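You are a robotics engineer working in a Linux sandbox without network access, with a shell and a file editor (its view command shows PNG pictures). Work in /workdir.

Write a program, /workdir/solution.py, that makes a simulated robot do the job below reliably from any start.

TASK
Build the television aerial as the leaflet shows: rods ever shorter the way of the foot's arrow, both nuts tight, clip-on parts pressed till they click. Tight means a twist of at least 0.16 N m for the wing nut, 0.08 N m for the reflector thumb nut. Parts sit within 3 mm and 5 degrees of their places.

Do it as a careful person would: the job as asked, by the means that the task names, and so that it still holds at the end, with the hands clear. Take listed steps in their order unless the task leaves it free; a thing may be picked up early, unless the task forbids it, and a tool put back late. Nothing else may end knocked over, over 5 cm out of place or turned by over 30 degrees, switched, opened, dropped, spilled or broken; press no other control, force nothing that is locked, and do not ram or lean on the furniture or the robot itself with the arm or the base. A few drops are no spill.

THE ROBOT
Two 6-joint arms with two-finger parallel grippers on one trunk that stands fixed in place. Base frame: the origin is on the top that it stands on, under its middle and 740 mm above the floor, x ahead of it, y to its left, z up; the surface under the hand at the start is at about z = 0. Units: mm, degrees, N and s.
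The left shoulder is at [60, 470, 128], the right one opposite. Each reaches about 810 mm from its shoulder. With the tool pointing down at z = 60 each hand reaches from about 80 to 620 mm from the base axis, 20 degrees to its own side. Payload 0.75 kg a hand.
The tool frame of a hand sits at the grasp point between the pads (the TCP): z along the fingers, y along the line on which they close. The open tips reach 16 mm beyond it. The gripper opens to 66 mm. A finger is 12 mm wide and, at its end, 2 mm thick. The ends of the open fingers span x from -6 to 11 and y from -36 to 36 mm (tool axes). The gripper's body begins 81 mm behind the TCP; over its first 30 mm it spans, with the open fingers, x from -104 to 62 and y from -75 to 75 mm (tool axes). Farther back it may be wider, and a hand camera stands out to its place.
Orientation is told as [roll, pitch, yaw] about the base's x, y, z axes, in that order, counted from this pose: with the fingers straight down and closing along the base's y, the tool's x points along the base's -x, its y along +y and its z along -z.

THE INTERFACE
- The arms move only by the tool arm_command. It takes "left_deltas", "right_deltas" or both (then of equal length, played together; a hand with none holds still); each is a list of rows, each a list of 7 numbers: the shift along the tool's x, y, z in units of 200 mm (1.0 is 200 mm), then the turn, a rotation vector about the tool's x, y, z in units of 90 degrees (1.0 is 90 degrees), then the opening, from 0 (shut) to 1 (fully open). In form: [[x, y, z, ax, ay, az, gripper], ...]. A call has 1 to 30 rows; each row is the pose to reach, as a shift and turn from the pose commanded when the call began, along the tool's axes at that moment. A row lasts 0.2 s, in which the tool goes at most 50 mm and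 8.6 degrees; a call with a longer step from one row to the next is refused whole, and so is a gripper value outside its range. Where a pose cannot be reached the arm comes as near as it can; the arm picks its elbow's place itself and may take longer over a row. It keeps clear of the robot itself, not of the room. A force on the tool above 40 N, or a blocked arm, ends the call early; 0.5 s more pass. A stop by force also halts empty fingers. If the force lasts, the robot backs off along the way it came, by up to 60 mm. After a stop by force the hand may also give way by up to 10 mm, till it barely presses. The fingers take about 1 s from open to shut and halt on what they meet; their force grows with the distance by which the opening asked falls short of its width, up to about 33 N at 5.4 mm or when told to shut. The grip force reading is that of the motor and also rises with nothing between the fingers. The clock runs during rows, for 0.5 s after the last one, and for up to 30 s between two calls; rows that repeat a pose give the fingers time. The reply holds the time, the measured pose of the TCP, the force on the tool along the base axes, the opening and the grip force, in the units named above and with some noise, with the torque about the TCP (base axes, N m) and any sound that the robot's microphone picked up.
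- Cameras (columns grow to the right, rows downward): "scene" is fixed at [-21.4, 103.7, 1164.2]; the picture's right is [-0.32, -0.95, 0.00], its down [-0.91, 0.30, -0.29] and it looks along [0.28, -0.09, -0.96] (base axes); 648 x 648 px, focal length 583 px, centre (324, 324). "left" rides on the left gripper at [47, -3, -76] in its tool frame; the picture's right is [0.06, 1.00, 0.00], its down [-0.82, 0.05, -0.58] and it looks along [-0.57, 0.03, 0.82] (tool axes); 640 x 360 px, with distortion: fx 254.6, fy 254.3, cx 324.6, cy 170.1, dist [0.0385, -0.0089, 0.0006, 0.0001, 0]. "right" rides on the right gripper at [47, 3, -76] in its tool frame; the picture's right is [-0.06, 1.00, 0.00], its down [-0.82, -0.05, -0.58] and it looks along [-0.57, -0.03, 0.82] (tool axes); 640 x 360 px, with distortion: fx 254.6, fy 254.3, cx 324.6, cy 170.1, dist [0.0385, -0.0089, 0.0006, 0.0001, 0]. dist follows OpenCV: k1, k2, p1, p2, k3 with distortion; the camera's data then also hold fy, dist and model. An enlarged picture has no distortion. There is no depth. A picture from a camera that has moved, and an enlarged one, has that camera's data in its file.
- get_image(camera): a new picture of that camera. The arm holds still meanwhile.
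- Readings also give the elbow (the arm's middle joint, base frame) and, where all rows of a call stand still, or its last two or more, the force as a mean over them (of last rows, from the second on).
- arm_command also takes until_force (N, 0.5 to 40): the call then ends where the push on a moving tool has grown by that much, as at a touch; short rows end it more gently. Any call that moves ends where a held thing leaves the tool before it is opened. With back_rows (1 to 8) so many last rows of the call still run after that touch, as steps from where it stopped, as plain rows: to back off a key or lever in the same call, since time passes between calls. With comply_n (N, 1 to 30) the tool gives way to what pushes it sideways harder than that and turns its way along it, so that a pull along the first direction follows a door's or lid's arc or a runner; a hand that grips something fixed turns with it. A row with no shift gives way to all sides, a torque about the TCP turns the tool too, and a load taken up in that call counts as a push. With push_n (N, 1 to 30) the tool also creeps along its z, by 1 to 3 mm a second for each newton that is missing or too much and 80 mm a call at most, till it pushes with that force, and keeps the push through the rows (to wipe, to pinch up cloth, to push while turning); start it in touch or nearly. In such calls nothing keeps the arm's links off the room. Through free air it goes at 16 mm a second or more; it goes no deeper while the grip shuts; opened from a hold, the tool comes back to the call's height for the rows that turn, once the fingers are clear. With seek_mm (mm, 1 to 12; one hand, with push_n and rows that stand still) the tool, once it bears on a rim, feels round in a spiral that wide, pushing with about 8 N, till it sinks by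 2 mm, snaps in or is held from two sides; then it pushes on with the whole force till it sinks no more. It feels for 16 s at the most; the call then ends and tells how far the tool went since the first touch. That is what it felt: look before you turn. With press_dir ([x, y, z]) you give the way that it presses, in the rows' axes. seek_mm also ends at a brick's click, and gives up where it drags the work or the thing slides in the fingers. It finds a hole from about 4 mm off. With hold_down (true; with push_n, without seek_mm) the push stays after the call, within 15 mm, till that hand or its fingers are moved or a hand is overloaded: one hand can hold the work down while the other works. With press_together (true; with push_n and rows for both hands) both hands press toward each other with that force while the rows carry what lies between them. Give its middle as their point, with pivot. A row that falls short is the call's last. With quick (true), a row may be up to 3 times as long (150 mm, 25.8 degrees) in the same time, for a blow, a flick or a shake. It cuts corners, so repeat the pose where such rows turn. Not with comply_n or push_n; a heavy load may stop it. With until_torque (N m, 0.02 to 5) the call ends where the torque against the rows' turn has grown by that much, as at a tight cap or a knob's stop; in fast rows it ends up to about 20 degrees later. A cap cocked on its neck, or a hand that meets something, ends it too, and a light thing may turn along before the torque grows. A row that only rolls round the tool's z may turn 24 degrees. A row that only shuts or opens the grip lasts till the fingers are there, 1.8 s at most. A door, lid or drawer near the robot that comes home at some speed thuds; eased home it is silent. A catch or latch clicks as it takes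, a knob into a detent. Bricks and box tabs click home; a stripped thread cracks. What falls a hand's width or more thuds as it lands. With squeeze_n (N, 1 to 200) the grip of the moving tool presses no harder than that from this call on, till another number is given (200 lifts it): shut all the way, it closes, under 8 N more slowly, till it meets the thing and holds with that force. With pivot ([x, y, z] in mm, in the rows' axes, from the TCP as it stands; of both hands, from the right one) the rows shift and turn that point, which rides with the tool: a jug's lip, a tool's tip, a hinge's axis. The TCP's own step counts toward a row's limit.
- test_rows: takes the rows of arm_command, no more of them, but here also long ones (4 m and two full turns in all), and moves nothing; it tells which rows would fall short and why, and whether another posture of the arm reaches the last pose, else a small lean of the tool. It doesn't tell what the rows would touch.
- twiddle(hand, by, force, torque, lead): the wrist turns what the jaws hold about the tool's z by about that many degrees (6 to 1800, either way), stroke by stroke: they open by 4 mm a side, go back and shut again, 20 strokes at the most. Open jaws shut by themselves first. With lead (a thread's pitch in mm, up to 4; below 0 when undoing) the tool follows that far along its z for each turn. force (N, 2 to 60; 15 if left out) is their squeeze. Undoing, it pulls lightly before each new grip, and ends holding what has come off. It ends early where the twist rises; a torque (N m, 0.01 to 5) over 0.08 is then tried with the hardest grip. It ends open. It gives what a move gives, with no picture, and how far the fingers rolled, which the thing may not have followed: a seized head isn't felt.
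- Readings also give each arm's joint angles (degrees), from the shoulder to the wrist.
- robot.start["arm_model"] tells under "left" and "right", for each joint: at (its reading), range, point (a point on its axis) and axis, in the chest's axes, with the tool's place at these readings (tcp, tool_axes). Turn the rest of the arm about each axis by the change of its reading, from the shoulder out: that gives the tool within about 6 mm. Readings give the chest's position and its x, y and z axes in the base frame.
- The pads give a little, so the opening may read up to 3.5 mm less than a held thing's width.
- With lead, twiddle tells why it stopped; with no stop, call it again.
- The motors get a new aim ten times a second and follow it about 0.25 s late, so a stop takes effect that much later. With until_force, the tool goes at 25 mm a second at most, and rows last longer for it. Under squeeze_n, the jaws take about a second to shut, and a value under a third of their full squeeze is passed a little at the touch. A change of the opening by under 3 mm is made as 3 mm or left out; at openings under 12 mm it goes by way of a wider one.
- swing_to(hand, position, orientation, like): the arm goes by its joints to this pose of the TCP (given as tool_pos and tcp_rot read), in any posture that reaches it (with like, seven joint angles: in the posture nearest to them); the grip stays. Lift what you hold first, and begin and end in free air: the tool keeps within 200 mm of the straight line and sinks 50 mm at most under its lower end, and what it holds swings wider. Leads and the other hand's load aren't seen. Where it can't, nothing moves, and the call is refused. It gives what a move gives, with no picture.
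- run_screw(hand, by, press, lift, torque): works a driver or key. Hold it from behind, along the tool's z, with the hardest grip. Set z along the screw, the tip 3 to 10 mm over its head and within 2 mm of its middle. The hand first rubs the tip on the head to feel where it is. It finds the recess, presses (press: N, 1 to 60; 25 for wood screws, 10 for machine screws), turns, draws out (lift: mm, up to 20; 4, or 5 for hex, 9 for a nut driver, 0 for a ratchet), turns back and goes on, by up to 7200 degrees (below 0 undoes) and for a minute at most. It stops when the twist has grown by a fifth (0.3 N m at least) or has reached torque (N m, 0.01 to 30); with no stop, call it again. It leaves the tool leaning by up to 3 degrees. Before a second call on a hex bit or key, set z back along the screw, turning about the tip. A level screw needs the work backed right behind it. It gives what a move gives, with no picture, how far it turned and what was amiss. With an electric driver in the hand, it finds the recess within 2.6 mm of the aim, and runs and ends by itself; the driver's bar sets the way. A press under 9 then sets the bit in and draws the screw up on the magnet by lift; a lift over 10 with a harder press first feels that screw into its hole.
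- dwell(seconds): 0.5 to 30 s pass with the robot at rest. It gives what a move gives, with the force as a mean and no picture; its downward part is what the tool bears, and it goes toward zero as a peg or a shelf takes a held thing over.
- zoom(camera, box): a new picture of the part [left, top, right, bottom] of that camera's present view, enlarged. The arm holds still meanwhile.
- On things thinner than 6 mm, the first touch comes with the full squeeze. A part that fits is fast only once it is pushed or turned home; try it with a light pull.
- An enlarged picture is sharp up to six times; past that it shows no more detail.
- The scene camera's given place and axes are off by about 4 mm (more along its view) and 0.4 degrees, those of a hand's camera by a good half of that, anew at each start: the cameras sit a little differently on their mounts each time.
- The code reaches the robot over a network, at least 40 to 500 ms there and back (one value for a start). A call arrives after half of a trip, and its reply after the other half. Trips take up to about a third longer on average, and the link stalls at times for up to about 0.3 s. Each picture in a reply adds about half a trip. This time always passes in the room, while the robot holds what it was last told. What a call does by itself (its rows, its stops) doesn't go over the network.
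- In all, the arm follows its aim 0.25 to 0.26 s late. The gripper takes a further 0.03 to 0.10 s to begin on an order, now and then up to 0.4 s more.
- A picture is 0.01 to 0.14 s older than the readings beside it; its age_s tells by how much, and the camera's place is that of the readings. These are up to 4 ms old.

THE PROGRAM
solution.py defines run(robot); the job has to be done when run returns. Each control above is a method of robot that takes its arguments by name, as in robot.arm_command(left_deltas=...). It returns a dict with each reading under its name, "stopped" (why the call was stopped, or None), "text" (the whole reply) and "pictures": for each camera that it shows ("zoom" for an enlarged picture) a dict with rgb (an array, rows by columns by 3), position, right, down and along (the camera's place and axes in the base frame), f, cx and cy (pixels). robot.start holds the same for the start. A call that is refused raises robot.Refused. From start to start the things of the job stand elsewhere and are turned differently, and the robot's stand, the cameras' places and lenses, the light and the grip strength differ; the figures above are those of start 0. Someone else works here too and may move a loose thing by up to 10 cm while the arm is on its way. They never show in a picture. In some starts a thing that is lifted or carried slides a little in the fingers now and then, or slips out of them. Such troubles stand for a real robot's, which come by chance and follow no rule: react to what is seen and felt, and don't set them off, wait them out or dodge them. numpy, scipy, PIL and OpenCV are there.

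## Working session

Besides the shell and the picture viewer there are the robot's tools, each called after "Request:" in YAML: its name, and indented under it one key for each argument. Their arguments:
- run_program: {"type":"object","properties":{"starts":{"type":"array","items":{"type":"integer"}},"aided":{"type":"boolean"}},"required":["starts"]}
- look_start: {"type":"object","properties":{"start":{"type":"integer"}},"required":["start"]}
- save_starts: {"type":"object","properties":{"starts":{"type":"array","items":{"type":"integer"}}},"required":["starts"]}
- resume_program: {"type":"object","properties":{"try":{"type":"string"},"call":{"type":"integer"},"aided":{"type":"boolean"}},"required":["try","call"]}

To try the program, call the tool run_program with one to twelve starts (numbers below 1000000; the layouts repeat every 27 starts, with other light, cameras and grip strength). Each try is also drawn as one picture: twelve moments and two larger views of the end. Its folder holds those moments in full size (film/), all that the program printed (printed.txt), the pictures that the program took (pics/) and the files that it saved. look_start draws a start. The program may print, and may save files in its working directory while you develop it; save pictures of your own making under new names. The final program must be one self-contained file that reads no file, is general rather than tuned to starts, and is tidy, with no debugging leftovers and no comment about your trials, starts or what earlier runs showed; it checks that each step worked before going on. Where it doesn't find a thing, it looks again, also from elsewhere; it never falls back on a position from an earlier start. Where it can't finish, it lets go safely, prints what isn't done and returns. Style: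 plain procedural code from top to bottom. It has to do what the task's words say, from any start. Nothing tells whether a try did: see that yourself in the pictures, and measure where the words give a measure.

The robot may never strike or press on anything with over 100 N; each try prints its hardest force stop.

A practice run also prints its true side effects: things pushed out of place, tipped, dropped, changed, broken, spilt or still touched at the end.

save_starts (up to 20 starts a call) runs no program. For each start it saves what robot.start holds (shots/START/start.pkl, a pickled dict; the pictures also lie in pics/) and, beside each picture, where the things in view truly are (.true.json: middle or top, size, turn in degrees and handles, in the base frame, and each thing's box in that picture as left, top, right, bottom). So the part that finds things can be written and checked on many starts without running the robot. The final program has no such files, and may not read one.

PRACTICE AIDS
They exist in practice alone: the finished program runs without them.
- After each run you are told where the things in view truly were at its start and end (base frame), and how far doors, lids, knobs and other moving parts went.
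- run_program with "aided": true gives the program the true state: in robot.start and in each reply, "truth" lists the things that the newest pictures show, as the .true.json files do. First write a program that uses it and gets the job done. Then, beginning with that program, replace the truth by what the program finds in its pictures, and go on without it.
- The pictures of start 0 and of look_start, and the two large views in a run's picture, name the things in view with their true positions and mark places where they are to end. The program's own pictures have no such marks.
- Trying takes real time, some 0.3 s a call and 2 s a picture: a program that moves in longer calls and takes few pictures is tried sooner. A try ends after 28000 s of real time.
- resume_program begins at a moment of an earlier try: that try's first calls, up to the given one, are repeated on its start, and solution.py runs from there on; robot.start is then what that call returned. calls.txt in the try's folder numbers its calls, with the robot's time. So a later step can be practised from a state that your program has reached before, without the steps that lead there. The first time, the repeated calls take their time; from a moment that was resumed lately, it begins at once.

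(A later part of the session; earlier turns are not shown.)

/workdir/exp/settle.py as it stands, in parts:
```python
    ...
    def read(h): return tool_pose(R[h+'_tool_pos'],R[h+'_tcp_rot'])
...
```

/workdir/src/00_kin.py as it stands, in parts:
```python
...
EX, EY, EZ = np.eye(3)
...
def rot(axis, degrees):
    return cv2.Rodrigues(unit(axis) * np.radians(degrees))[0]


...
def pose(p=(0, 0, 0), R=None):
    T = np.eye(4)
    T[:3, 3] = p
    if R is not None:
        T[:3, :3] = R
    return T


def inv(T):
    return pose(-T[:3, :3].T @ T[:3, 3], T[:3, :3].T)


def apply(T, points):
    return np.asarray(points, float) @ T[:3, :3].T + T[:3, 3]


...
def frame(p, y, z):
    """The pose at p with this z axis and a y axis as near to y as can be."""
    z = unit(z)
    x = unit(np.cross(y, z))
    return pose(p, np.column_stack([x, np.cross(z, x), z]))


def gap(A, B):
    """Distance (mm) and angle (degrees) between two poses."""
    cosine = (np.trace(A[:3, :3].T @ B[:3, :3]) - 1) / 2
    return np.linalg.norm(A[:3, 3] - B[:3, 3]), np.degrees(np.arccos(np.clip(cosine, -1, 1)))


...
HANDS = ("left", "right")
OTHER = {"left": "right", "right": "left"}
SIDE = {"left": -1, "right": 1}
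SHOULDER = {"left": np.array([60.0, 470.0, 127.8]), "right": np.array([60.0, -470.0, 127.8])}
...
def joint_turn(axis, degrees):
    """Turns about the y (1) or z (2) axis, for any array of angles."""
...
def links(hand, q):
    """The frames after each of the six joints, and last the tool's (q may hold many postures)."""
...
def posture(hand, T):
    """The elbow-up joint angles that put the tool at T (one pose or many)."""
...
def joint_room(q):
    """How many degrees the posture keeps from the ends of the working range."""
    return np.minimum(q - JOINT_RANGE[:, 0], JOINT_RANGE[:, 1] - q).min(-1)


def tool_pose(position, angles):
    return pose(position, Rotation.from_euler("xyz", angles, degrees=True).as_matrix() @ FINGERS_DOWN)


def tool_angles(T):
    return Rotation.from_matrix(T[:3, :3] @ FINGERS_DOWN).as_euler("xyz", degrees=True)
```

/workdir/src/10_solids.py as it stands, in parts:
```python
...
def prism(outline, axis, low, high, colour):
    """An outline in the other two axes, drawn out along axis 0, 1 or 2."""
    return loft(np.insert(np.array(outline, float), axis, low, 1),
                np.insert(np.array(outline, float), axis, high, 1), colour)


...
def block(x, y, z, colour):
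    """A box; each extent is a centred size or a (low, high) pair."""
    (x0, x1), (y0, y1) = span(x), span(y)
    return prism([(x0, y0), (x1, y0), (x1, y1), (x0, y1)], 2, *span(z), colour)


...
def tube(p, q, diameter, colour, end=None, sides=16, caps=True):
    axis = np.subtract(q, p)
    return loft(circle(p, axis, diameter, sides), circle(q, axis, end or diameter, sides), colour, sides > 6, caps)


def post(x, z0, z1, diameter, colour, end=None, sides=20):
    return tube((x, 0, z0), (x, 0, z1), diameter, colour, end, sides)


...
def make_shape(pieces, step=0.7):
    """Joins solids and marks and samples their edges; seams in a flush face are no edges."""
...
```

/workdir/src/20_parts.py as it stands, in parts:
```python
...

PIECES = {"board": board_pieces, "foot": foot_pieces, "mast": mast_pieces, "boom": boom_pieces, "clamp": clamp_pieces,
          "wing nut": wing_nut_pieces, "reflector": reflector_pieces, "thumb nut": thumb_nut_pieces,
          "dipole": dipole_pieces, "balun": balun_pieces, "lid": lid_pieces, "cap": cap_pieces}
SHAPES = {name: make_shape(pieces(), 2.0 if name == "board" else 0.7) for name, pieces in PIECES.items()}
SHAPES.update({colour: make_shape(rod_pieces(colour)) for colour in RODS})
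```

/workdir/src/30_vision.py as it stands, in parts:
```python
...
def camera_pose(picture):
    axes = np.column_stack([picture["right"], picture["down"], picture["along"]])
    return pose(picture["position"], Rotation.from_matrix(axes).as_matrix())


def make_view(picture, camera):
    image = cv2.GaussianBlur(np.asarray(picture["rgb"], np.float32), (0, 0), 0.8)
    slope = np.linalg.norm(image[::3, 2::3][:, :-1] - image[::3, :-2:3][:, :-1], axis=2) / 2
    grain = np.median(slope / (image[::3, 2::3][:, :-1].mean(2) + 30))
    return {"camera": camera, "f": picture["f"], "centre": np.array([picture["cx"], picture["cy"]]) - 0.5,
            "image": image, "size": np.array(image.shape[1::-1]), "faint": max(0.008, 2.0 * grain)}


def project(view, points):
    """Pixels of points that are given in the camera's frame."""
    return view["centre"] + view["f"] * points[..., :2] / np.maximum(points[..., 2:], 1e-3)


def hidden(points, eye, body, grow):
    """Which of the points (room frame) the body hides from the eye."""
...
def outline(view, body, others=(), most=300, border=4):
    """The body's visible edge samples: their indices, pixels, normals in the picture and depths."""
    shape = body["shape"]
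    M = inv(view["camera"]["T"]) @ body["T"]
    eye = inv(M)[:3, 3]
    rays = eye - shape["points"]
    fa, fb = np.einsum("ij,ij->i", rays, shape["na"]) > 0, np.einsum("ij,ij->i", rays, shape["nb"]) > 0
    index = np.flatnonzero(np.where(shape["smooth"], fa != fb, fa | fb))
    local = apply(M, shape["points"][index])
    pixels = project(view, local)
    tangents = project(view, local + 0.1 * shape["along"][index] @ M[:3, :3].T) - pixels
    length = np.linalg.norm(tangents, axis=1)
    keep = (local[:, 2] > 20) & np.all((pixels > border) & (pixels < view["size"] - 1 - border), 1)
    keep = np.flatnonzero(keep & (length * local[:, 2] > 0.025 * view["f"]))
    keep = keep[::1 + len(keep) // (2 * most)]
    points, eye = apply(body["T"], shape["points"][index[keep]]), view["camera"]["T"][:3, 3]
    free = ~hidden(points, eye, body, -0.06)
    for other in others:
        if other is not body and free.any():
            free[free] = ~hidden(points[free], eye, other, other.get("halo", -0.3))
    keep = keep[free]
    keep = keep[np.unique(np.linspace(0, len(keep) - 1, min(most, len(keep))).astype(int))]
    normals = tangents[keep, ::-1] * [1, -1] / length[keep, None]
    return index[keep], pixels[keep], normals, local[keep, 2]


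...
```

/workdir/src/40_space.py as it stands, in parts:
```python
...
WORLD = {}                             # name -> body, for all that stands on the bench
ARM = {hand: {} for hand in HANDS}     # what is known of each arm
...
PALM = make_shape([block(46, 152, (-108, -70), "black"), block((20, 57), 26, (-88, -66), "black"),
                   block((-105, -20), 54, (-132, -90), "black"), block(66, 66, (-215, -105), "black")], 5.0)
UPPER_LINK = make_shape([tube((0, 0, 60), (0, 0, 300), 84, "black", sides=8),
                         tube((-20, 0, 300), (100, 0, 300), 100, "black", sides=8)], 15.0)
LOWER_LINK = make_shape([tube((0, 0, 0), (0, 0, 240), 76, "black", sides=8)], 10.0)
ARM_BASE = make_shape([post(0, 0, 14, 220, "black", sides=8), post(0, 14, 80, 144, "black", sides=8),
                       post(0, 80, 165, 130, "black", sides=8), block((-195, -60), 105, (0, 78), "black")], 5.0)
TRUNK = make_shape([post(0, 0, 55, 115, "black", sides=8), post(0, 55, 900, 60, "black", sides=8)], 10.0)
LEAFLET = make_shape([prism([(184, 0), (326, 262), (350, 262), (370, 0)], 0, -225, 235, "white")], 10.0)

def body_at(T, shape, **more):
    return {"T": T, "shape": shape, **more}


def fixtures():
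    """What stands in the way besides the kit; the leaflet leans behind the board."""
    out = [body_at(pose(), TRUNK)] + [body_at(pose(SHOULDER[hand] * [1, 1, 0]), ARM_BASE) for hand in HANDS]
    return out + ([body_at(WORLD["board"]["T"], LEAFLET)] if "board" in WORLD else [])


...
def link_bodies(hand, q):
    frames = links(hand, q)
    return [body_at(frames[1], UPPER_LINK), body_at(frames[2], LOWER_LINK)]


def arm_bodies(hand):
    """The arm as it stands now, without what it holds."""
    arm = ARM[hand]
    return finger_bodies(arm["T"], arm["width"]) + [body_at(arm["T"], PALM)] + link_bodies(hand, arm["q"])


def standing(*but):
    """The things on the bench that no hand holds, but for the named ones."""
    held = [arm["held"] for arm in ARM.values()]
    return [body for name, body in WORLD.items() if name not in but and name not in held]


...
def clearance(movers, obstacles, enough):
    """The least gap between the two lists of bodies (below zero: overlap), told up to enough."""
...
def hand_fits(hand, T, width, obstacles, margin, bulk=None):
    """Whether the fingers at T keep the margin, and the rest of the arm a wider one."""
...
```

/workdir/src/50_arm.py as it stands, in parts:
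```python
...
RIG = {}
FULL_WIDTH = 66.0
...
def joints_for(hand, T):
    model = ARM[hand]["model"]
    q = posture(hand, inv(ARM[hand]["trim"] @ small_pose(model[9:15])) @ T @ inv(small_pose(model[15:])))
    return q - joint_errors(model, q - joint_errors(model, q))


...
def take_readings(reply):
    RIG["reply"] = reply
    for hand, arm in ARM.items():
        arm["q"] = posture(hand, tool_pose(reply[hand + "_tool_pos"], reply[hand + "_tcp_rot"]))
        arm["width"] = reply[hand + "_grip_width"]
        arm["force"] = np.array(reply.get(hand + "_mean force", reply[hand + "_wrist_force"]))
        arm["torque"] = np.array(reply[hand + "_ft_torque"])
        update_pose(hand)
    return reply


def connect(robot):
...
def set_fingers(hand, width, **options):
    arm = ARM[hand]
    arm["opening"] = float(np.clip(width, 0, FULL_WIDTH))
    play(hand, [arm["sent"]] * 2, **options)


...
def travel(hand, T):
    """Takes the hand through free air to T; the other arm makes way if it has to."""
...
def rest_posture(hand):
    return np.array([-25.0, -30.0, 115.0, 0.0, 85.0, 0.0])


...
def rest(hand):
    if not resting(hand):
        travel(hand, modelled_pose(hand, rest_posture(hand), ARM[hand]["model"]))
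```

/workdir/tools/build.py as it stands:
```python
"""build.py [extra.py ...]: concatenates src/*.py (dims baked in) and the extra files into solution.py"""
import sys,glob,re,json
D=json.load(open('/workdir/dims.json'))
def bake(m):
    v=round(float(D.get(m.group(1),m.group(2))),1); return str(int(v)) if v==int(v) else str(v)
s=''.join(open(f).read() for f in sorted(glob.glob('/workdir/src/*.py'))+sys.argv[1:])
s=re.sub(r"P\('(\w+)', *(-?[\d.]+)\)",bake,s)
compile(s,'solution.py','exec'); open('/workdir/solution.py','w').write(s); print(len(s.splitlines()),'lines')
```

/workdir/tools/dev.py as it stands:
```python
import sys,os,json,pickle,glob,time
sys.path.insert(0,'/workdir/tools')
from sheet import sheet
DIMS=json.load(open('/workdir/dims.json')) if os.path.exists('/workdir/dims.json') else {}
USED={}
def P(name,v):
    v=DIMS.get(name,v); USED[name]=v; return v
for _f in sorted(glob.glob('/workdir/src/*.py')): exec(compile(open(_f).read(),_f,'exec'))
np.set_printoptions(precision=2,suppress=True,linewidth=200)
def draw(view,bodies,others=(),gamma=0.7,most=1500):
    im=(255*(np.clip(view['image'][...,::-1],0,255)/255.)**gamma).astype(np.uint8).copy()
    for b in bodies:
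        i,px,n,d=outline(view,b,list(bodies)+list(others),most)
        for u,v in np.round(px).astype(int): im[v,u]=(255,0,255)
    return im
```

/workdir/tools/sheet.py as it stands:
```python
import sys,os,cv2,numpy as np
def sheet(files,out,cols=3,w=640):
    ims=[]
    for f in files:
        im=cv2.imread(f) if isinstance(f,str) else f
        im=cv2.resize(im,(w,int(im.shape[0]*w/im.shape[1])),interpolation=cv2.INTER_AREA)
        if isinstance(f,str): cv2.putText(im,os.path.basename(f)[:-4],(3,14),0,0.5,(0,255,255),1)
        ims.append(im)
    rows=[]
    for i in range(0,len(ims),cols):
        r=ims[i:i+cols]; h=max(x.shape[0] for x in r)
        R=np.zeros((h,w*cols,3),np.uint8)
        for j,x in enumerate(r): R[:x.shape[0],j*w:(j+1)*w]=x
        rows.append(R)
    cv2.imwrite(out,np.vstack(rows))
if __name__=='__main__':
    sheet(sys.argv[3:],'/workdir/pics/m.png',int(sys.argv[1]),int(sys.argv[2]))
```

```bash
cd /workdir && python - <<'E'
s=open('src/40_space.py').read()
a=s.index('TRUNK = '); b=s.index('def body_at')
s=s[:a]+'''TRUNK = make_shape([post(0, 0, 55, 115, "black", sides=8), tube((0, 0, 30), (-150, 0, 760), 70, "black", sides=8)], 10.0)
WALLS = make_shape([block((-900, -835), (-700, 500), (0, 900), "white"), block(1800, (440, 500), (0, 900), "white")], 100.0)
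LEAFLET_ROOM = make_shape([prism([(-200, 0), (-200, 280), (-60, 280), (20, 20), (20, 0)], 0, -310, 310, "white")], 10.0)


'''+s[b:]
s=s.replace('''    """What stands in the way besides the kit; the leaflet leans behind the board."""
    out = [body_at(pose(), TRUNK)] + [body_at(pose(SHOULDER[hand] * [1, 1, 0]), ARM_BASE) for hand in HANDS]
    return out + ([body_at(WORLD["board"]["T"], LEAFLET)] if "board" in WORLD else [])
''','''    """What stands in the way besides the things on the bench."""
    out = [body_at(pose(), TRUNK)] + [body_at(pose(SHOULDER[hand] * [1, 1, 0]), ARM_BASE) for hand in HANDS]
    return out + ([body_at(WORLD["board"]["T"], WALLS)] if "board" in WORLD else [])
''')
s=s.replace('''LEAFLET_ROOM = make_shape([prism([(-200, 0), (-200, 280), (-60, 280), (20, 20), (20, 0)], 0, -310, 310, "white")], 10.0)
''','')
open('src/40_space.py','w').write(s)
s=open('src/20_parts.py').read()
s=s.replace('''

PIECES = {"board": board_pieces,''','''

def leaflet_pieces():
    """The card on its stand; it faces -y."""
    return [prism([(0, 6), (153, 260), (153, 0), (0, 0)], 0, -210, 210, "white")]


PIECES = {"board": board_pieces, "leaflet": leaflet_pieces,''').replace('''"foot": foot_pieces, "mast": mast_pieces, "boom": boom_pieces, "clamp": clamp_pieces,
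''','''"foot": foot_pieces, "mast": mast_pieces,
          "boom": boom_pieces, "clamp": clamp_pieces,
''').replace('2.0 if name == "board" else','2.0 if name in ("board", "leaflet") else')
open('src/20_parts.py','w').write(s)
s=open('src/50_arm.py').read()
s=s.replace('[-25.0, -30.0, 115.0, 0.0, 85.0, 0.0]','[-8.0, -42.0, 122.0, 0.0, 95.0, 0.0]')
open('src/50_arm.py','w').write(s)
E
cat > src/60_look.py <<'E'


# ---------------------------------------------------------------- taking pictures

SCENE = {}   # the fixed camera
BENCH = np.array([(x, y, z) for x in (10, 620) for y in (-700, 600) for z in (0, 60)], float)


def zoom(camera, box):
    return RIG["robot"].zoom(camera=camera, box=[round(float(edge), 1) for edge in box])["pictures"]["zoom"]


def scene_view(points=BENCH, scale=3):
    """The fixed camera's view of all the points, pieced together from enlarged pictures."""
    whole, side = RIG["robot"].start["pictures"]["scene"], 648 // scale
    centre = np.array([whole["cx"], whole["cy"]])
    pixels = project({"f": whole["f"], "centre": centre}, apply(inv(SCENE["T"]), points))
    low, high = np.clip(pixels.min(0), 0, 640).astype(int), np.clip(pixels.max(0) + 1, 8, 648).astype(int)
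    hull, size = cv2.convexHull(pixels.astype(np.float32)), np.maximum(high - low, 8) * scale
    image = np.zeros((size[1], size[0], 3), np.uint8)
    for corner in itertools.product(*(np.minimum(range(a, max(b, a + 1), side), 648 - side) for a, b in zip(low, high))):
        square = np.float32(corner + side * np.array([(0, 0), (1, 0), (1, 1), (0, 1)]))
        if cv2.intersectConvexConvex(hull, square)[0] > 0:
            tile = zoom("scene", [*corner, *square[2]])
            gain = whole["f"] * scale / tile["f"]
            shift = (centre - low) * scale - 0.5 - gain * (np.array([tile["cx"], tile["cy"]]) - 0.5)
            cv2.warpAffine(tile["rgb"], np.c_[gain * np.eye(2), np.round(shift, 2)], tuple(size.tolist()), image,
                           cv2.INTER_NEAREST, cv2.BORDER_TRANSPARENT)
    cx, cy = (centre - low) * scale
    view = make_view({"rgb": image, "f": whole["f"] * scale, "cx": cx, "cy": cy}, SCENE)
    view["blind"] = arm_bodies("left") + arm_bodies("right") + fixtures()
    return view


def hand_camera(hand):
    arm = ARM[hand]
    return {"T": arm["T"] @ arm["mount"], "hand": hand, "q": arm["q"]}


def hand_view(camera, aim=None, size=None):
    """A hand camera's view of so many mm round the aim, or all that it sees."""
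    box = [0, 0, 640, 360]
    if aim is not None:
        local = apply(inv(camera["T"]), aim)
        flat = local[:2] / max(local[2], 1)
        pixel = np.array([324.6, 170.1]) + 254.5 * flat * (1 + 0.035 * min(flat @ flat, 2))
        half = np.clip(0.5 * size * 254.5 / max(local[2], 1), 30, 180) * np.array([16 / 9, 1])
        pixel = np.clip(pixel, half, np.array([640, 360]) - half)
        box = [*(pixel - half), *(pixel + half)]
    view = make_view(zoom(camera["hand"], box), camera)
    view["blind"] = [dict(body, halo=1.0) for hand in HANDS for body in arm_bodies(hand)[:2]]
    view["blind"] += arm_bodies(OTHER[camera["hand"]])[2:] + fixtures()
    return view


def viewpoints(hand, aim, distances, elevations):
    """The reachable tool poses from which the hand's camera has the aim between the open fingers."""
    arm, poses = ARM[hand], []
    ray = inv(arm["mount"] @ pose(R=rot(EX, 8)))
    for distance, elevation, azimuth in itertools.product(distances, elevations, range(0, 360, 20)):
        back = rot(EZ, azimuth) @ rot(EY, -elevation) @ EX
        T = frame(aim + distance * back, rot(EZ, azimuth) @ EY, -back)
        poses.append(T @ joint_turn(2, np.arange(0, 360, 30)) @ ray)
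    poses = np.concatenate(poses)
    qs = joints_for(hand, poses)
    cost = np.abs(qs - arm["q"]) @ [1, 1, 1, 0.5, 0.5, 0.2] + 8 * np.maximum(15 - joint_room(qs), 0) + 1.5 * np.abs(qs[:, 3])
    return [poses[i] for i in np.argsort(cost) if joint_room(qs[i]) > 3]


def in_sight(eye, points, bodies):
    free = np.ones(len(points), bool)
    for body in bodies:
        free &= ~hidden(points, eye, body, -0.3)
    return free


def go_and_look(hand, aim, distances=(270,), elevations=(70, 55)):
    """Takes the hand to where its camera sees the aim from above. Tells whether there is such a place."""
    if ARM[hand]["opening"] < FULL_WIDTH and not ARM[hand]["held"]:
        set_fingers(hand, FULL_WIDTH)
    obstacles = standing() + fixtures()
    for T in viewpoints(hand, aim, distances, elevations)[:60]:
        if (T[2, 3] > 135 and hand_fits(hand, T, FULL_WIDTH, obstacles, 30)
                and in_sight((T @ ARM[hand]["mount"])[:3, 3], np.array([aim + 30 * EZ]), fixtures()).all()):
            travel(hand, T)
            return True
    return False
E
python - <<'E'
s=open('/workdir/src/30_vision.py').read()
s=s.replace('''    for other in others:
        if other is not body and free.any():''','''    for other in [*others, *view.get("blind", ())]:
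        if other is not body and free.any():''')
open('/workdir/src/30_vision.py','w').write(s)
E
cat > exp/collect.py <<'E'

import pickle,time
def slim(v):
    return dict(image=np.uint8(np.clip(v['image']+.5,0,255)),f=v['f'],centre=v['centre'],faint=v['faint'],T=v['camera']['T'],arms={h:{k:ARM[h][k] for k in('q','width','T','mount')} for h in HANDS})
def run(robot):
    t=time.time(); connect(robot); SCENE['T']=camera_pose(robot.start['pictures']['scene'])
    y0=-70
    WORLD['leaflet']=body_at(pose((515,y0,0),rot(EZ,-90)),make_shape([prism([(0, 6), (153, 260), (153, 0), (0, 0)], 0, -400, 400, "white")],8))
    for h in HANDS: rest(h)
    D={'scene':slim(scene_view()),'views':[]}
    print('scene',time.time()-t)
    for h in HANDS:
        s=-SIDE[h]
        for aim in ((365,y0+s*90),(380,s*300+y0/2),(380,s*440+y0),(190,s*300),(200,s*60)):
            if go_and_look(h,np.array([*aim,10.])):
                set_fingers(h,66)
                c=hand_camera(h)
                D['views'].append((h,aim,slim(hand_view(c,np.array([*aim,10.]),270))))
            else: print('no view',h,aim)
        for w in (66,30):
            set_fingers(h,w); c=hand_camera(h); D['views'].append((h,'fingers',slim(hand_view(c,apply(ARM[h]['T'],(0,0,0)),70))))
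        set_fingers(h,66)
        rest(h)
    print('all',round(time.time()-t),round(time.process_time()))
    pickle.dump(D,open('survey.pkl','wb'))
E
python tools/build.py exp/collect.py
```

```text
1028 lines
```

Request:
run_program:
  starts: [9]

```text
start 9: the program crashed; ended at 2 s after 2 calls; force stops 0; side effects: none; picture: runs/010_start9/film.png
truly, at the start (base frame, mm): aerial boom middle [205.0, -80.0, 20.0], turned -90.0 degrees; boom clamp middle [193.0, -529.0, 9.0], turned -35.0 degrees; reflector grid middle [360.0, 325.0, 58.0], turned -90.0 degrees; balun board middle [523.0, 182.0, 21.0], turned -139.0 degrees; aerial mast middle [205.0, 271.0, 19.0], turned -65.0 degrees; wing nut middle [256.0, -374.0, 15.0], turned 146.0 degrees; red aerial rod middle [385.0, -430.0, 21.0], turned -90.0 degrees; orange aerial rod middle [385.0, -325.0, 21.0], turned -90.0 degrees; yellow aerial rod middle [429.0, -536.0, 13.0], turned -97.0 degrees; green aerial rod middle [385.0, -395.0, 21.0], turned -90.0 degrees; blue aerial rod middle [385.0, -465.0, 21.0], turned -90.0 degrees; white aerial rod middle [385.0, -360.0, 21.0], turned -90.0 degrees; reflector thumb nut middle [508.0, -378.0, 15.0], turned -70.0 degrees; dipole loop middle [360.0, 250.0, 26.0], turned -90.0 degrees; grey dipole lid middle [315.0, 185.0, 13.0], turned -90.0 degrees; red dust cap middle [319.0, 396.0, 7.0], turned -180.0 degrees
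truly, at the end (base frame, mm): aerial boom middle [205.0, -80.0, 20.0], turned -90.0 degrees; boom clamp middle [193.0, -529.0, 9.0], turned -35.0 degrees; reflector grid middle [360.0, 325.0, 58.0], turned -90.0 degrees; balun board middle [523.0, 182.0, 21.0], turned -139.0 degrees; aerial mast middle [205.0, 271.0, 19.0], turned -65.0 degrees; wing nut middle [256.0, -374.0, 15.0], turned 146.0 degrees; red aerial rod middle [385.0, -430.0, 21.0], turned -90.0 degrees; orange aerial rod middle [385.0, -325.0, 21.0], turned -90.0 degrees; yellow aerial rod middle [429.0, -536.0, 13.0], turned -97.0 degrees; green aerial rod middle [385.0, -395.0, 21.0], turned -90.0 degrees; blue aerial rod middle [385.0, -465.0, 21.0], turned -90.0 degrees; white aerial rod middle [385.0, -360.0, 21.0], turned -90.0 degrees; reflector thumb nut middle [508.0, -378.0, 15.0], turned -70.0 degrees; dipole loop middle [360.0, 250.0, 26.0], turned -90.0 degrees; grey dipole lid middle [315.0, 185.0, 13.0], turned -90.0 degrees; red dust cap middle [319.0, 396.0, 7.0], turned -180.0 degrees
Traceback (most recent call last):
  File "solution.py", line 1012, in run
    for h in HANDS: rest(h)
                    ~~~~^^^
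  File "solution.py", line 916, in rest
    travel(hand, modelled_pose(hand, rest_posture(hand), ARM[hand]["model"]))
    ~~~~~~^^^^^^^^^^^^^^^^^^^^^^^^^^^^^^^^^^^^^^^^^^^^^^^^^^^^^^^^^^^^^^^^^^^
  File "solution.py", line 889, in travel
    rest(OTHER[hand])
    ~~~~^^^^^^^^^^^^^
  File "solution.py", line 916, in rest
    travel(hand, modelled_pose(hand, rest_posture(hand), ARM[hand]["model"]))
    ~~~~~~^^^^^^^^^^^^^^^^^^^^^^^^^^^^^^^^^^^^^^^^^^^^^^^^^^^^^^^^^^^^^^^^^^^
  File "solution.py", line 894, in travel
    raise Trouble(f"the {hand} arm has no free way")
<run_path>.Trouble: the right arm has no free way
```

```bash
cd /workdir && cat > /tmp/t.py <<'E'
import sys; sys.path.insert(0,'/workdir/tools')
from dev import *
class R: start=pickle.load(open(f'shots/9/start.pkl','rb'))
connect(R)
for h in HANDS:
    q=rest_posture(h); T=links(h,q)[-1]; print(T[:3,3],ARM[h]['q'],joints_for(h,T))
    print(hand_fits(h,T,66,fixtures(),10,10),hand_fits(h,ARM[h]['T'],66,fixtures(),10,10))
    for q in (q,ARM[h]['q']):
        T=links(h,q)[-1]; print([clearance([body_at(T,PALM)],[b],50) for b in link_bodies(h,q)])
E
python /tmp/t.py
```

```text
[215.18 491.81 243.95] [ 63.34  35.67  38.02  -0.   107.2   63.13] [ -8. -42. 122.  -0.  95.   0.]
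True False
[50, np.float64(22.998956155738142)]
[50, np.float64(3.4990403143381457)]
[ 215.18 -491.81  243.95] [ 37.46  -5.49  83.19  -0.03 103.08  37.35] [ -8. -42. 122.  -0.  95.   0.]
True False
[50, np.float64(22.998956155738142)]
[50, np.float64(4.240546864723143)]
```

```bash
cd /workdir && python - <<'E'
s=open('src/40_space.py').read()
s=s.replace('''LOWER_LINK = make_shape([tube((0, 0, 0), (0, 0, 240), 76, "black", sides=8)], 10.0)''','''LOWER_LINK = make_shape([tube((0, 0, 0), (0, 0, 215), 70, "black", sides=8)], 10.0)''')
s=s.replace('block(66, 66, (-215, -105), "black")], 5.0)','post(0, -235, -105, 76, "black", sides=8)], 5.0)')
open('src/40_space.py','w').write(s)
E
cat > tools/mock.py <<'E'
from dev import *
class Mock:
    """A robot that goes where it is told; pictures are blank."""
    class Refused(Exception): pass
    def __init__(s,n):
        s.start=pickle.load(open(f'/workdir/shots/{n}/start.pkl','rb')); s.n=0; s.rows=0
        s.T={h:tool_pose(s.start[h+'_tool_pos'],s.start[h+'_tcp_rot']) for h in HANDS}; s.w={h:66. for h in HANDS}
    def reply(s):
        r={'stopped':None,'text':'','pictures':{}}; s.n+=1
        for h in HANDS:
            T=links(h,posture(h,s.T[h])+[0,.55,.5,0,.1,0])[-1]
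            r.update({h+'_tool_pos':T[:3,3],h+'_tcp_rot':tool_angles(T),h+'_grip_width':s.w[h],h+'_wrist_force':[0,0,0],h+'_ft_torque':[0,0,0]})
        return r
    def swing_to(s,hand,position,orientation,like): s.T[hand]=tool_pose(position,orientation); return s.reply()
    def arm_command(s,**k):
        for h in HANDS:
            T0=s.T[h]
            for r in k.get(h+'_deltas',[]):
                T=T0@pose(np.array(r[:3])*200,cv2.Rodrigues(np.array(r[3:6])*np.pi/2)[0]); g=gap(T,s.T[h]); s.rows+=1
                assert g[0]<=50 and (g[1]<=8.6 or g[0]<.01 and g[1]<24),g
                s.T[h]=T; s.w[h]=66*r[6]
        return s.reply()
    def zoom(s,camera,box):
        p=dict(s.start['pictures'][camera]); H,W=p['rgb'].shape[:2]; k=W/(box[2]-box[0])
        p.update(rgb=cv2.warpAffine(p['rgb'],np.array([[k,0,(.5-box[0])*k-.5],[0,k,(.5-box[1])*k-.5]]),(W,H)),f=p['f']*k,cx=(p['cx']-box[0])*k,cy=(p['cy']-box[1])*k)
        return {'pictures':{'zoom':p}}
E
cat > /tmp/t.py <<'E'
import sys; sys.path.insert(0,'/workdir/tools')
from mock import *
import dev
exec(open('exp/collect.py').read(),dev.__dict__)
os.chdir('/tmp')
for s in (9,11,0):
    R=Mock(s); dev.run(R); print(R.n,R.rows)
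E
python /tmp/t.py && python tools/build.py exp/collect.py
```

```text
scene 0.292011022567749
all 1 2
34 304
scene 0.09141826629638672
all 1 2
33 287
scene 0.18915867805480957
all 1 3
34 308
1028 lines
```

Request:
run_program:
  starts: [9,14,16,5,2,11]

```text
start 9: the program ran to its end; ended at 95 s after 57 calls; force stops 0; side effects: none; picture: runs/011_start9/film.png
truly, at the start (base frame, mm): aerial boom middle [205.0, -80.0, 20.0], turned -90.0 degrees; boom clamp middle [193.0, -529.0, 9.0], turned -35.0 degrees; reflector grid middle [360.0, 325.0, 58.0], turned -90.0 degrees; balun board middle [523.0, 182.0, 21.0], turned -139.0 degrees; aerial mast middle [205.0, 271.0, 19.0], turned -65.0 degrees; wing nut middle [256.0, -374.0, 15.0], turned 146.0 degrees; red aerial rod middle [385.0, -430.0, 21.0], turned -90.0 degrees; orange aerial rod middle [385.0, -325.0, 21.0], turned -90.0 degrees; yellow aerial rod middle [429.0, -536.0, 13.0], turned -97.0 degrees; green aerial rod middle [385.0, -395.0, 21.0], turned -90.0 degrees; blue aerial rod middle [385.0, -465.0, 21.0], turned -90.0 degrees; white aerial rod middle [385.0, -360.0, 21.0], turned -90.0 degrees; reflector thumb nut middle [508.0, -378.0, 15.0], turned -70.0 degrees; dipole loop middle [360.0, 250.0, 26.0], turned -90.0 degrees; grey dipole lid middle [315.0, 185.0, 13.0], turned -90.0 degrees; red dust cap middle [319.0, 396.0, 7.0], turned -180.0 degrees
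truly, at the end (base frame, mm): aerial boom middle [205.0, -80.0, 20.0], turned -90.0 degrees; boom clamp middle [193.0, -529.0, 9.0], turned -35.0 degrees; reflector grid middle [360.0, 325.0, 58.0], turned -90.0 degrees; balun board middle [523.0, 182.0, 21.0], turned -139.0 degrees; aerial mast middle [205.0, 271.0, 19.0], turned -65.0 degrees; wing nut middle [256.0, -374.0, 15.0], turned 146.0 degrees; red aerial rod middle [385.0, -430.0, 21.0], turned -90.0 degrees; orange aerial rod middle [385.0, -325.0, 21.0], turned -90.0 degrees; yellow aerial rod middle [429.0, -536.0, 13.0], turned -97.0 degrees; green aerial rod middle [385.0, -395.0, 21.0], turned -90.0 degrees; blue aerial rod middle [385.0, -465.0, 21.0], turned -90.0 degrees; white aerial rod middle [385.0, -360.0, 21.0], turned -90.0 degrees; reflector thumb nut middle [508.0, -378.0, 15.0], turned -70.0 degrees; dipole loop middle [360.0, 250.0, 26.0], turned -90.0 degrees; grey dipole lid middle [315.0, 185.0, 13.0], turned -90.0 degrees; red dust cap middle [319.0, 396.0, 7.0], turned -180.0 degrees
scene 35.13052272796631
all 130 2

start 14: the program ran to its end; ended at 102 s after 57 calls; force stops 0; side effects: none; picture: runs/011_start14/film.png
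truly, at the start (base frame, mm): aerial boom middle [205.0, -80.0, 20.0], turned -90.0 degrees; boom clamp middle [220.0, -527.0, 11.0], turned 89.0 degrees; reflector grid middle [403.0, 315.0, 58.0], turned -87.0 degrees; balun board middle [519.0, 187.0, 21.0], turned 136.0 degrees; aerial mast middle [149.0, 237.0, 16.0], turned 52.0 degrees; wing nut middle [266.0, -479.0, 15.0], turned -16.0 degrees; red aerial rod middle [385.0, -430.0, 21.0], turned -90.0 degrees; orange aerial rod middle [385.0, -325.0, 21.0], turned -90.0 degrees; yellow aerial rod middle [385.0, -500.0, 21.0], turned -90.0 degrees; green aerial rod middle [385.0, -395.0, 21.0], turned -90.0 degrees; blue aerial rod middle [385.0, -465.0, 21.0], turned -90.0 degrees; white aerial rod middle [385.0, -360.0, 21.0], turned -90.0 degrees; reflector thumb nut middle [187.0, -424.0, 15.0], turned -106.0 degrees; dipole loop middle [360.0, 250.0, 26.0], turned -90.0 degrees; grey dipole lid middle [326.0, 167.0, 13.0], turned -54.0 degrees; red dust cap middle [415.0, 152.0, 17.0], turned 142.0 degrees
truly, at the end (base frame, mm): aerial boom middle [205.0, -80.0, 20.0], turned -90.0 degrees; boom clamp middle [220.0, -527.0, 11.0], turned 89.0 degrees; reflector grid middle [403.0, 315.0, 58.0], turned -87.0 degrees; balun board middle [519.0, 187.0, 21.0], turned 136.0 degrees; aerial mast middle [149.0, 237.0, 16.0], turned 52.0 degrees; wing nut middle [266.0, -479.0, 15.0], turned -16.0 degrees; red aerial rod middle [385.0, -430.0, 21.0], turned -90.0 degrees; orange aerial rod middle [385.0, -325.0, 21.0], turned -90.0 degrees; yellow aerial rod middle [385.0, -500.0, 21.0], turned -90.0 degrees; green aerial rod middle [385.0, -395.0, 21.0], turned -90.0 degrees; blue aerial rod middle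 [385.0, -465.0, 21.0], turned -90.0 degrees; white aerial rod middle [385.0, -360.0, 21.0], turned -90.0 degrees; reflector thumb nut middle [187.0, -424.0, 15.0], turned -106.0 degrees; dipole loop middle [360.0, 250.0, 26.0], turned -90.0 degrees; grey dipole lid middle [326.0, 167.0, 13.0], turned -54.0 degrees; red dust cap middle [415.0, 152.0, 17.0], turned 142.0 degrees
scene 33.16597938537598
all 138 2

start 16: the program ran to its end; ended at 86 s after 56 calls; force stops 0; side effects: none; picture: runs/011_start16/film.png
truly, at the start (base frame, mm): aerial boom middle [172.0, -34.0, 20.0], turned -83.0 degrees; boom clamp middle [141.0, -318.0, 6.0], turned -117.0 degrees; reflector grid middle [360.0, 425.0, 58.0], turned -90.0 degrees; balun board middle [523.0, 374.0, 21.0], turned 75.0 degrees; aerial mast middle [127.0, 295.0, 14.0], turned 146.0 degrees; wing nut middle [238.0, -410.0, 15.0], turned 42.0 degrees; red aerial rod middle [385.0, -330.0, 21.0], turned -90.0 degrees; orange aerial rod middle [385.0, -225.0, 21.0], turned -90.0 degrees; yellow aerial rod middle [385.0, -400.0, 21.0], turned -90.0 degrees; green aerial rod middle [385.0, -295.0, 21.0], turned -90.0 degrees; blue aerial rod middle [385.0, -365.0, 21.0], turned -90.0 degrees; white aerial rod middle [357.0, -255.0, 15.0], turned 177.0 degrees; reflector thumb nut middle [186.0, -401.0, 15.0], turned 177.0 degrees; dipole loop middle [360.0, 350.0, 26.0], turned -90.0 degrees; grey dipole lid middle [338.0, 258.0, 13.0], turned -66.0 degrees; red dust cap middle [498.0, 320.0, 17.0], turned 11.0 degrees
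truly, at the end (base frame, mm): aerial boom middle [172.0, -34.0, 20.0], turned -83.0 degrees; boom clamp middle [141.0, -318.0, 6.0], turned -117.0 degrees; reflector grid middle [360.0, 425.0, 58.0], turned -90.0 degrees; balun board middle [523.0, 374.0, 21.0], turned 75.0 degrees; aerial mast middle [127.0, 295.0, 14.0], turned 146.0 degrees; wing nut middle [238.0, -410.0, 15.0], turned 42.0 degrees; red aerial rod middle [385.0, -330.0, 21.0], turned -90.0 degrees; orange aerial rod middle [385.0, -225.0, 21.0], turned -90.0 degrees; yellow aerial rod middle [385.0, -400.0, 21.0], turned -90.0 degrees; green aerial rod middle [385.0, -295.0, 21.0], turned -90.0 degrees; blue aerial rod middle [385.0, -365.0, 21.0], turned -90.0 degrees; white aerial rod middle [357.0, -255.0, 15.0], turned 177.0 degrees; reflector thumb nut middle [186.0, -401.0, 15.0], turned 177.0 degrees; dipole loop middle [360.0, 350.0, 26.0], turned -90.0 degrees; grey dipole lid middle [338.0, 258.0, 13.0], turned -66.0 degrees; red dust cap middle [498.0, 320.0, 17.0], turned 11.0 degrees
scene 20.69171953201294
all 111 2

start 5: the program ran to its end; ended at 98 s after 57 calls; force stops 0; side effects: none; picture: runs/011_start5/film.png
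truly, at the start (base frame, mm): aerial boom middle [205.0, -80.0, 20.0], turned -90.0 degrees; boom clamp middle [81.0, -340.0, 6.0], turned 118.0 degrees; reflector grid middle [360.0, 325.0, 58.0], turned -90.0 degrees; balun board middle [408.0, 170.0, 24.0], turned -133.0 degrees; aerial mast middle [194.0, 261.0, 19.0], turned -31.0 degrees; wing nut middle [237.0, -383.0, 15.0], turned -171.0 degrees; red aerial rod middle [385.0, -430.0, 21.0], turned -90.0 degrees; orange aerial rod middle [424.0, -325.0, 15.0], turned -6.0 degrees; yellow aerial rod middle [491.0, -527.0, 12.0], turned -87.0 degrees; green aerial rod middle [385.0, -395.0, 21.0], turned -90.0 degrees; blue aerial rod middle [385.0, -465.0, 21.0], turned -90.0 degrees; white aerial rod middle [385.0, -360.0, 21.0], turned -90.0 degrees; reflector thumb nut middle [177.0, -370.0, 15.0], turned -180.0 degrees; dipole loop middle [360.0, 250.0, 26.0], turned -90.0 degrees; grey dipole lid middle [315.0, 185.0, 13.0], turned -90.0 degrees; red dust cap middle [486.0, 181.0, 17.0], turned -77.0 degrees
truly, at the end (base frame, mm): aerial boom middle [205.0, -80.0, 20.0], turned -90.0 degrees; boom clamp middle [81.0, -340.0, 6.0], turned 118.0 degrees; reflector grid middle [360.0, 325.0, 58.0], turned -90.0 degrees; balun board middle [408.0, 170.0, 24.0], turned -133.0 degrees; aerial mast middle [194.0, 261.0, 19.0], turned -31.0 degrees; wing nut middle [237.0, -383.0, 15.0], turned -171.0 degrees; red aerial rod middle [385.0, -430.0, 21.0], turned -90.0 degrees; orange aerial rod middle [424.0, -325.0, 15.0], turned -6.0 degrees; yellow aerial rod middle [491.0, -527.0, 12.0], turned -87.0 degrees; green aerial rod middle [385.0, -395.0, 21.0], turned -90.0 degrees; blue aerial rod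 middle [385.0, -465.0, 21.0], turned -90.0 degrees; white aerial rod middle [385.0, -360.0, 21.0], turned -90.0 degrees; reflector thumb nut middle [177.0, -370.0, 15.0], turned -180.0 degrees; dipole loop middle [360.0, 250.0, 26.0], turned -90.0 degrees; grey dipole lid middle [315.0, 185.0, 13.0], turned -90.0 degrees; red dust cap middle [486.0, 181.0, 17.0], turned -77.0 degrees
scene 26.16908860206604
all 119 2

start 2: the program ran to its end; ended at 93 s after 55 calls; force stops 0; side effects: none; picture: runs/011_start2/film.png
truly, at the start (base frame, mm): aerial boom middle [151.0, -44.0, 8.0], turned 91.0 degrees; boom clamp middle [94.0, -282.0, 6.0], turned -83.0 degrees; reflector grid middle [360.0, 425.0, 58.0], turned -90.0 degrees; balun board middle [448.0, 264.0, 24.0], turned -107.0 degrees; aerial mast middle [146.0, 306.0, 16.0], turned -72.0 degrees; wing nut middle [261.0, -278.0, 15.0], turned 120.0 degrees; red aerial rod middle [224.0, -334.0, 15.0], turned -5.0 degrees; orange aerial rod middle [385.0, -225.0, 21.0], turned -90.0 degrees; yellow aerial rod middle [385.0, -400.0, 21.0], turned -90.0 degrees; green aerial rod middle [385.0, -295.0, 21.0], turned -90.0 degrees; blue aerial rod middle [385.0, -365.0, 21.0], turned -90.0 degrees; white aerial rod middle [385.0, -260.0, 21.0], turned -90.0 degrees; reflector thumb nut middle [157.0, -326.0, 7.0], turned -94.0 degrees; dipole loop middle [360.0, 350.0, 26.0], turned -90.0 degrees; grey dipole lid middle [315.0, 285.0, 13.0], turned -90.0 degrees; red dust cap middle [265.0, 255.0, 17.0], turned -2.0 degrees
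truly, at the end (base frame, mm): aerial boom middle [151.0, -44.0, 8.0], turned 91.0 degrees; boom clamp middle [94.0, -282.0, 6.0], turned -83.0 degrees; reflector grid middle [360.0, 425.0, 58.0], turned -90.0 degrees; balun board middle [448.0, 264.0, 24.0], turned -107.0 degrees; aerial mast middle [146.0, 306.0, 16.0], turned -72.0 degrees; wing nut middle [261.0, -278.0, 15.0], turned 120.0 degrees; red aerial rod middle [224.0, -334.0, 15.0], turned -5.0 degrees; orange aerial rod middle [385.0, -225.0, 21.0], turned -90.0 degrees; yellow aerial rod middle [385.0, -400.0, 21.0], turned -90.0 degrees; green aerial rod middle [385.0, -295.0, 21.0], turned -90.0 degrees; blue aerial rod middle [385.0, -365.0, 21.0], turned -90.0 degrees; white aerial rod middle [385.0, -260.0, 21.0], turned -90.0 degrees; reflector thumb nut middle [157.0, -326.0, 7.0], turned -94.0 degrees; dipole loop middle [360.0, 350.0, 26.0], turned -90.0 degrees; grey dipole lid middle [315.0, 285.0, 13.0], turned -90.0 degrees; red dust cap middle [265.0, 255.0, 17.0], turned -2.0 degrees
scene 28.45378351211548
all 127 2

start 11: the program ran to its end; ended at 91 s after 53 calls; force stops 0; side effects: none; picture: runs/011_start11/film.png
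truly, at the start (base frame, mm): aerial boom middle [132.0, -210.0, 17.0], turned -80.0 degrees; reflector grid middle [360.0, 225.0, 58.0], turned -90.0 degrees; balun board middle [474.0, 65.0, 24.0], turned 38.0 degrees; aerial mast middle [182.0, 143.0, 19.0], turned 141.0 degrees; wing nut middle [213.0, -593.0, 15.0], turned 101.0 degrees; red aerial rod middle [385.0, -530.0, 21.0], turned -90.0 degrees; orange aerial rod middle [385.0, -425.0, 21.0], turned -90.0 degrees; yellow aerial rod middle [385.0, -600.0, 21.0], turned -90.0 degrees; green aerial rod middle [385.0, -495.0, 21.0], turned -90.0 degrees; blue aerial rod middle [385.0, -565.0, 21.0], turned -90.0 degrees; white aerial rod middle [249.0, -459.0, 15.0], turned 81.0 degrees; reflector thumb nut middle [285.0, -561.0, 15.0], turned 141.0 degrees; dipole loop middle [360.0, 150.0, 26.0], turned -90.0 degrees; grey dipole lid middle [274.0, 59.0, 13.0], turned -50.0 degrees; red dust cap middle [452.0, 296.0, 7.0], turned 179.0 degrees; yellow cloth middle [320.0, 434.0, 20.0], its own corners [[227.0, 503.0, 1.0], [262.0, 402.0, 1.0], [383.0, 339.0, 1.0], [313.0, 520.0, 18.0]], 22% lying open
truly, at the end (base frame, mm): aerial boom middle [132.0, -210.0, 17.0], turned -80.0 degrees; boom clamp middle [122.0, -644.0, 6.0], turned -22.0 degrees; reflector grid middle [360.0, 225.0, 58.0], turned -90.0 degrees; balun board middle [474.0, 65.0, 24.0], turned 38.0 degrees; aerial mast middle [182.0, 143.0, 19.0], turned 141.0 degrees; wing nut middle [213.0, -593.0, 15.0], turned 101.0 degrees; red aerial rod middle [385.0, -530.0, 21.0], turned -90.0 degrees; orange aerial rod middle [385.0, -425.0, 21.0], turned -90.0 degrees; yellow aerial rod middle [385.0, -600.0, 21.0], turned -90.0 degrees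; green aerial rod middle [385.0, -495.0, 21.0], turned -90.0 degrees; blue aerial rod middle [385.0, -565.0, 21.0], turned -90.0 degrees; white aerial rod middle [249.0, -459.0, 15.0], turned 81.0 degrees; reflector thumb nut middle [285.0, -561.0, 15.0], turned 141.0 degrees; dipole loop middle [360.0, 150.0, 26.0], turned -90.0 degrees; grey dipole lid middle [274.0, 59.0, 13.0], turned -50.0 degrees; red dust cap middle [452.0, 296.0, 7.0], turned 179.0 degrees
scene 18.256343841552734
all 126 2
```

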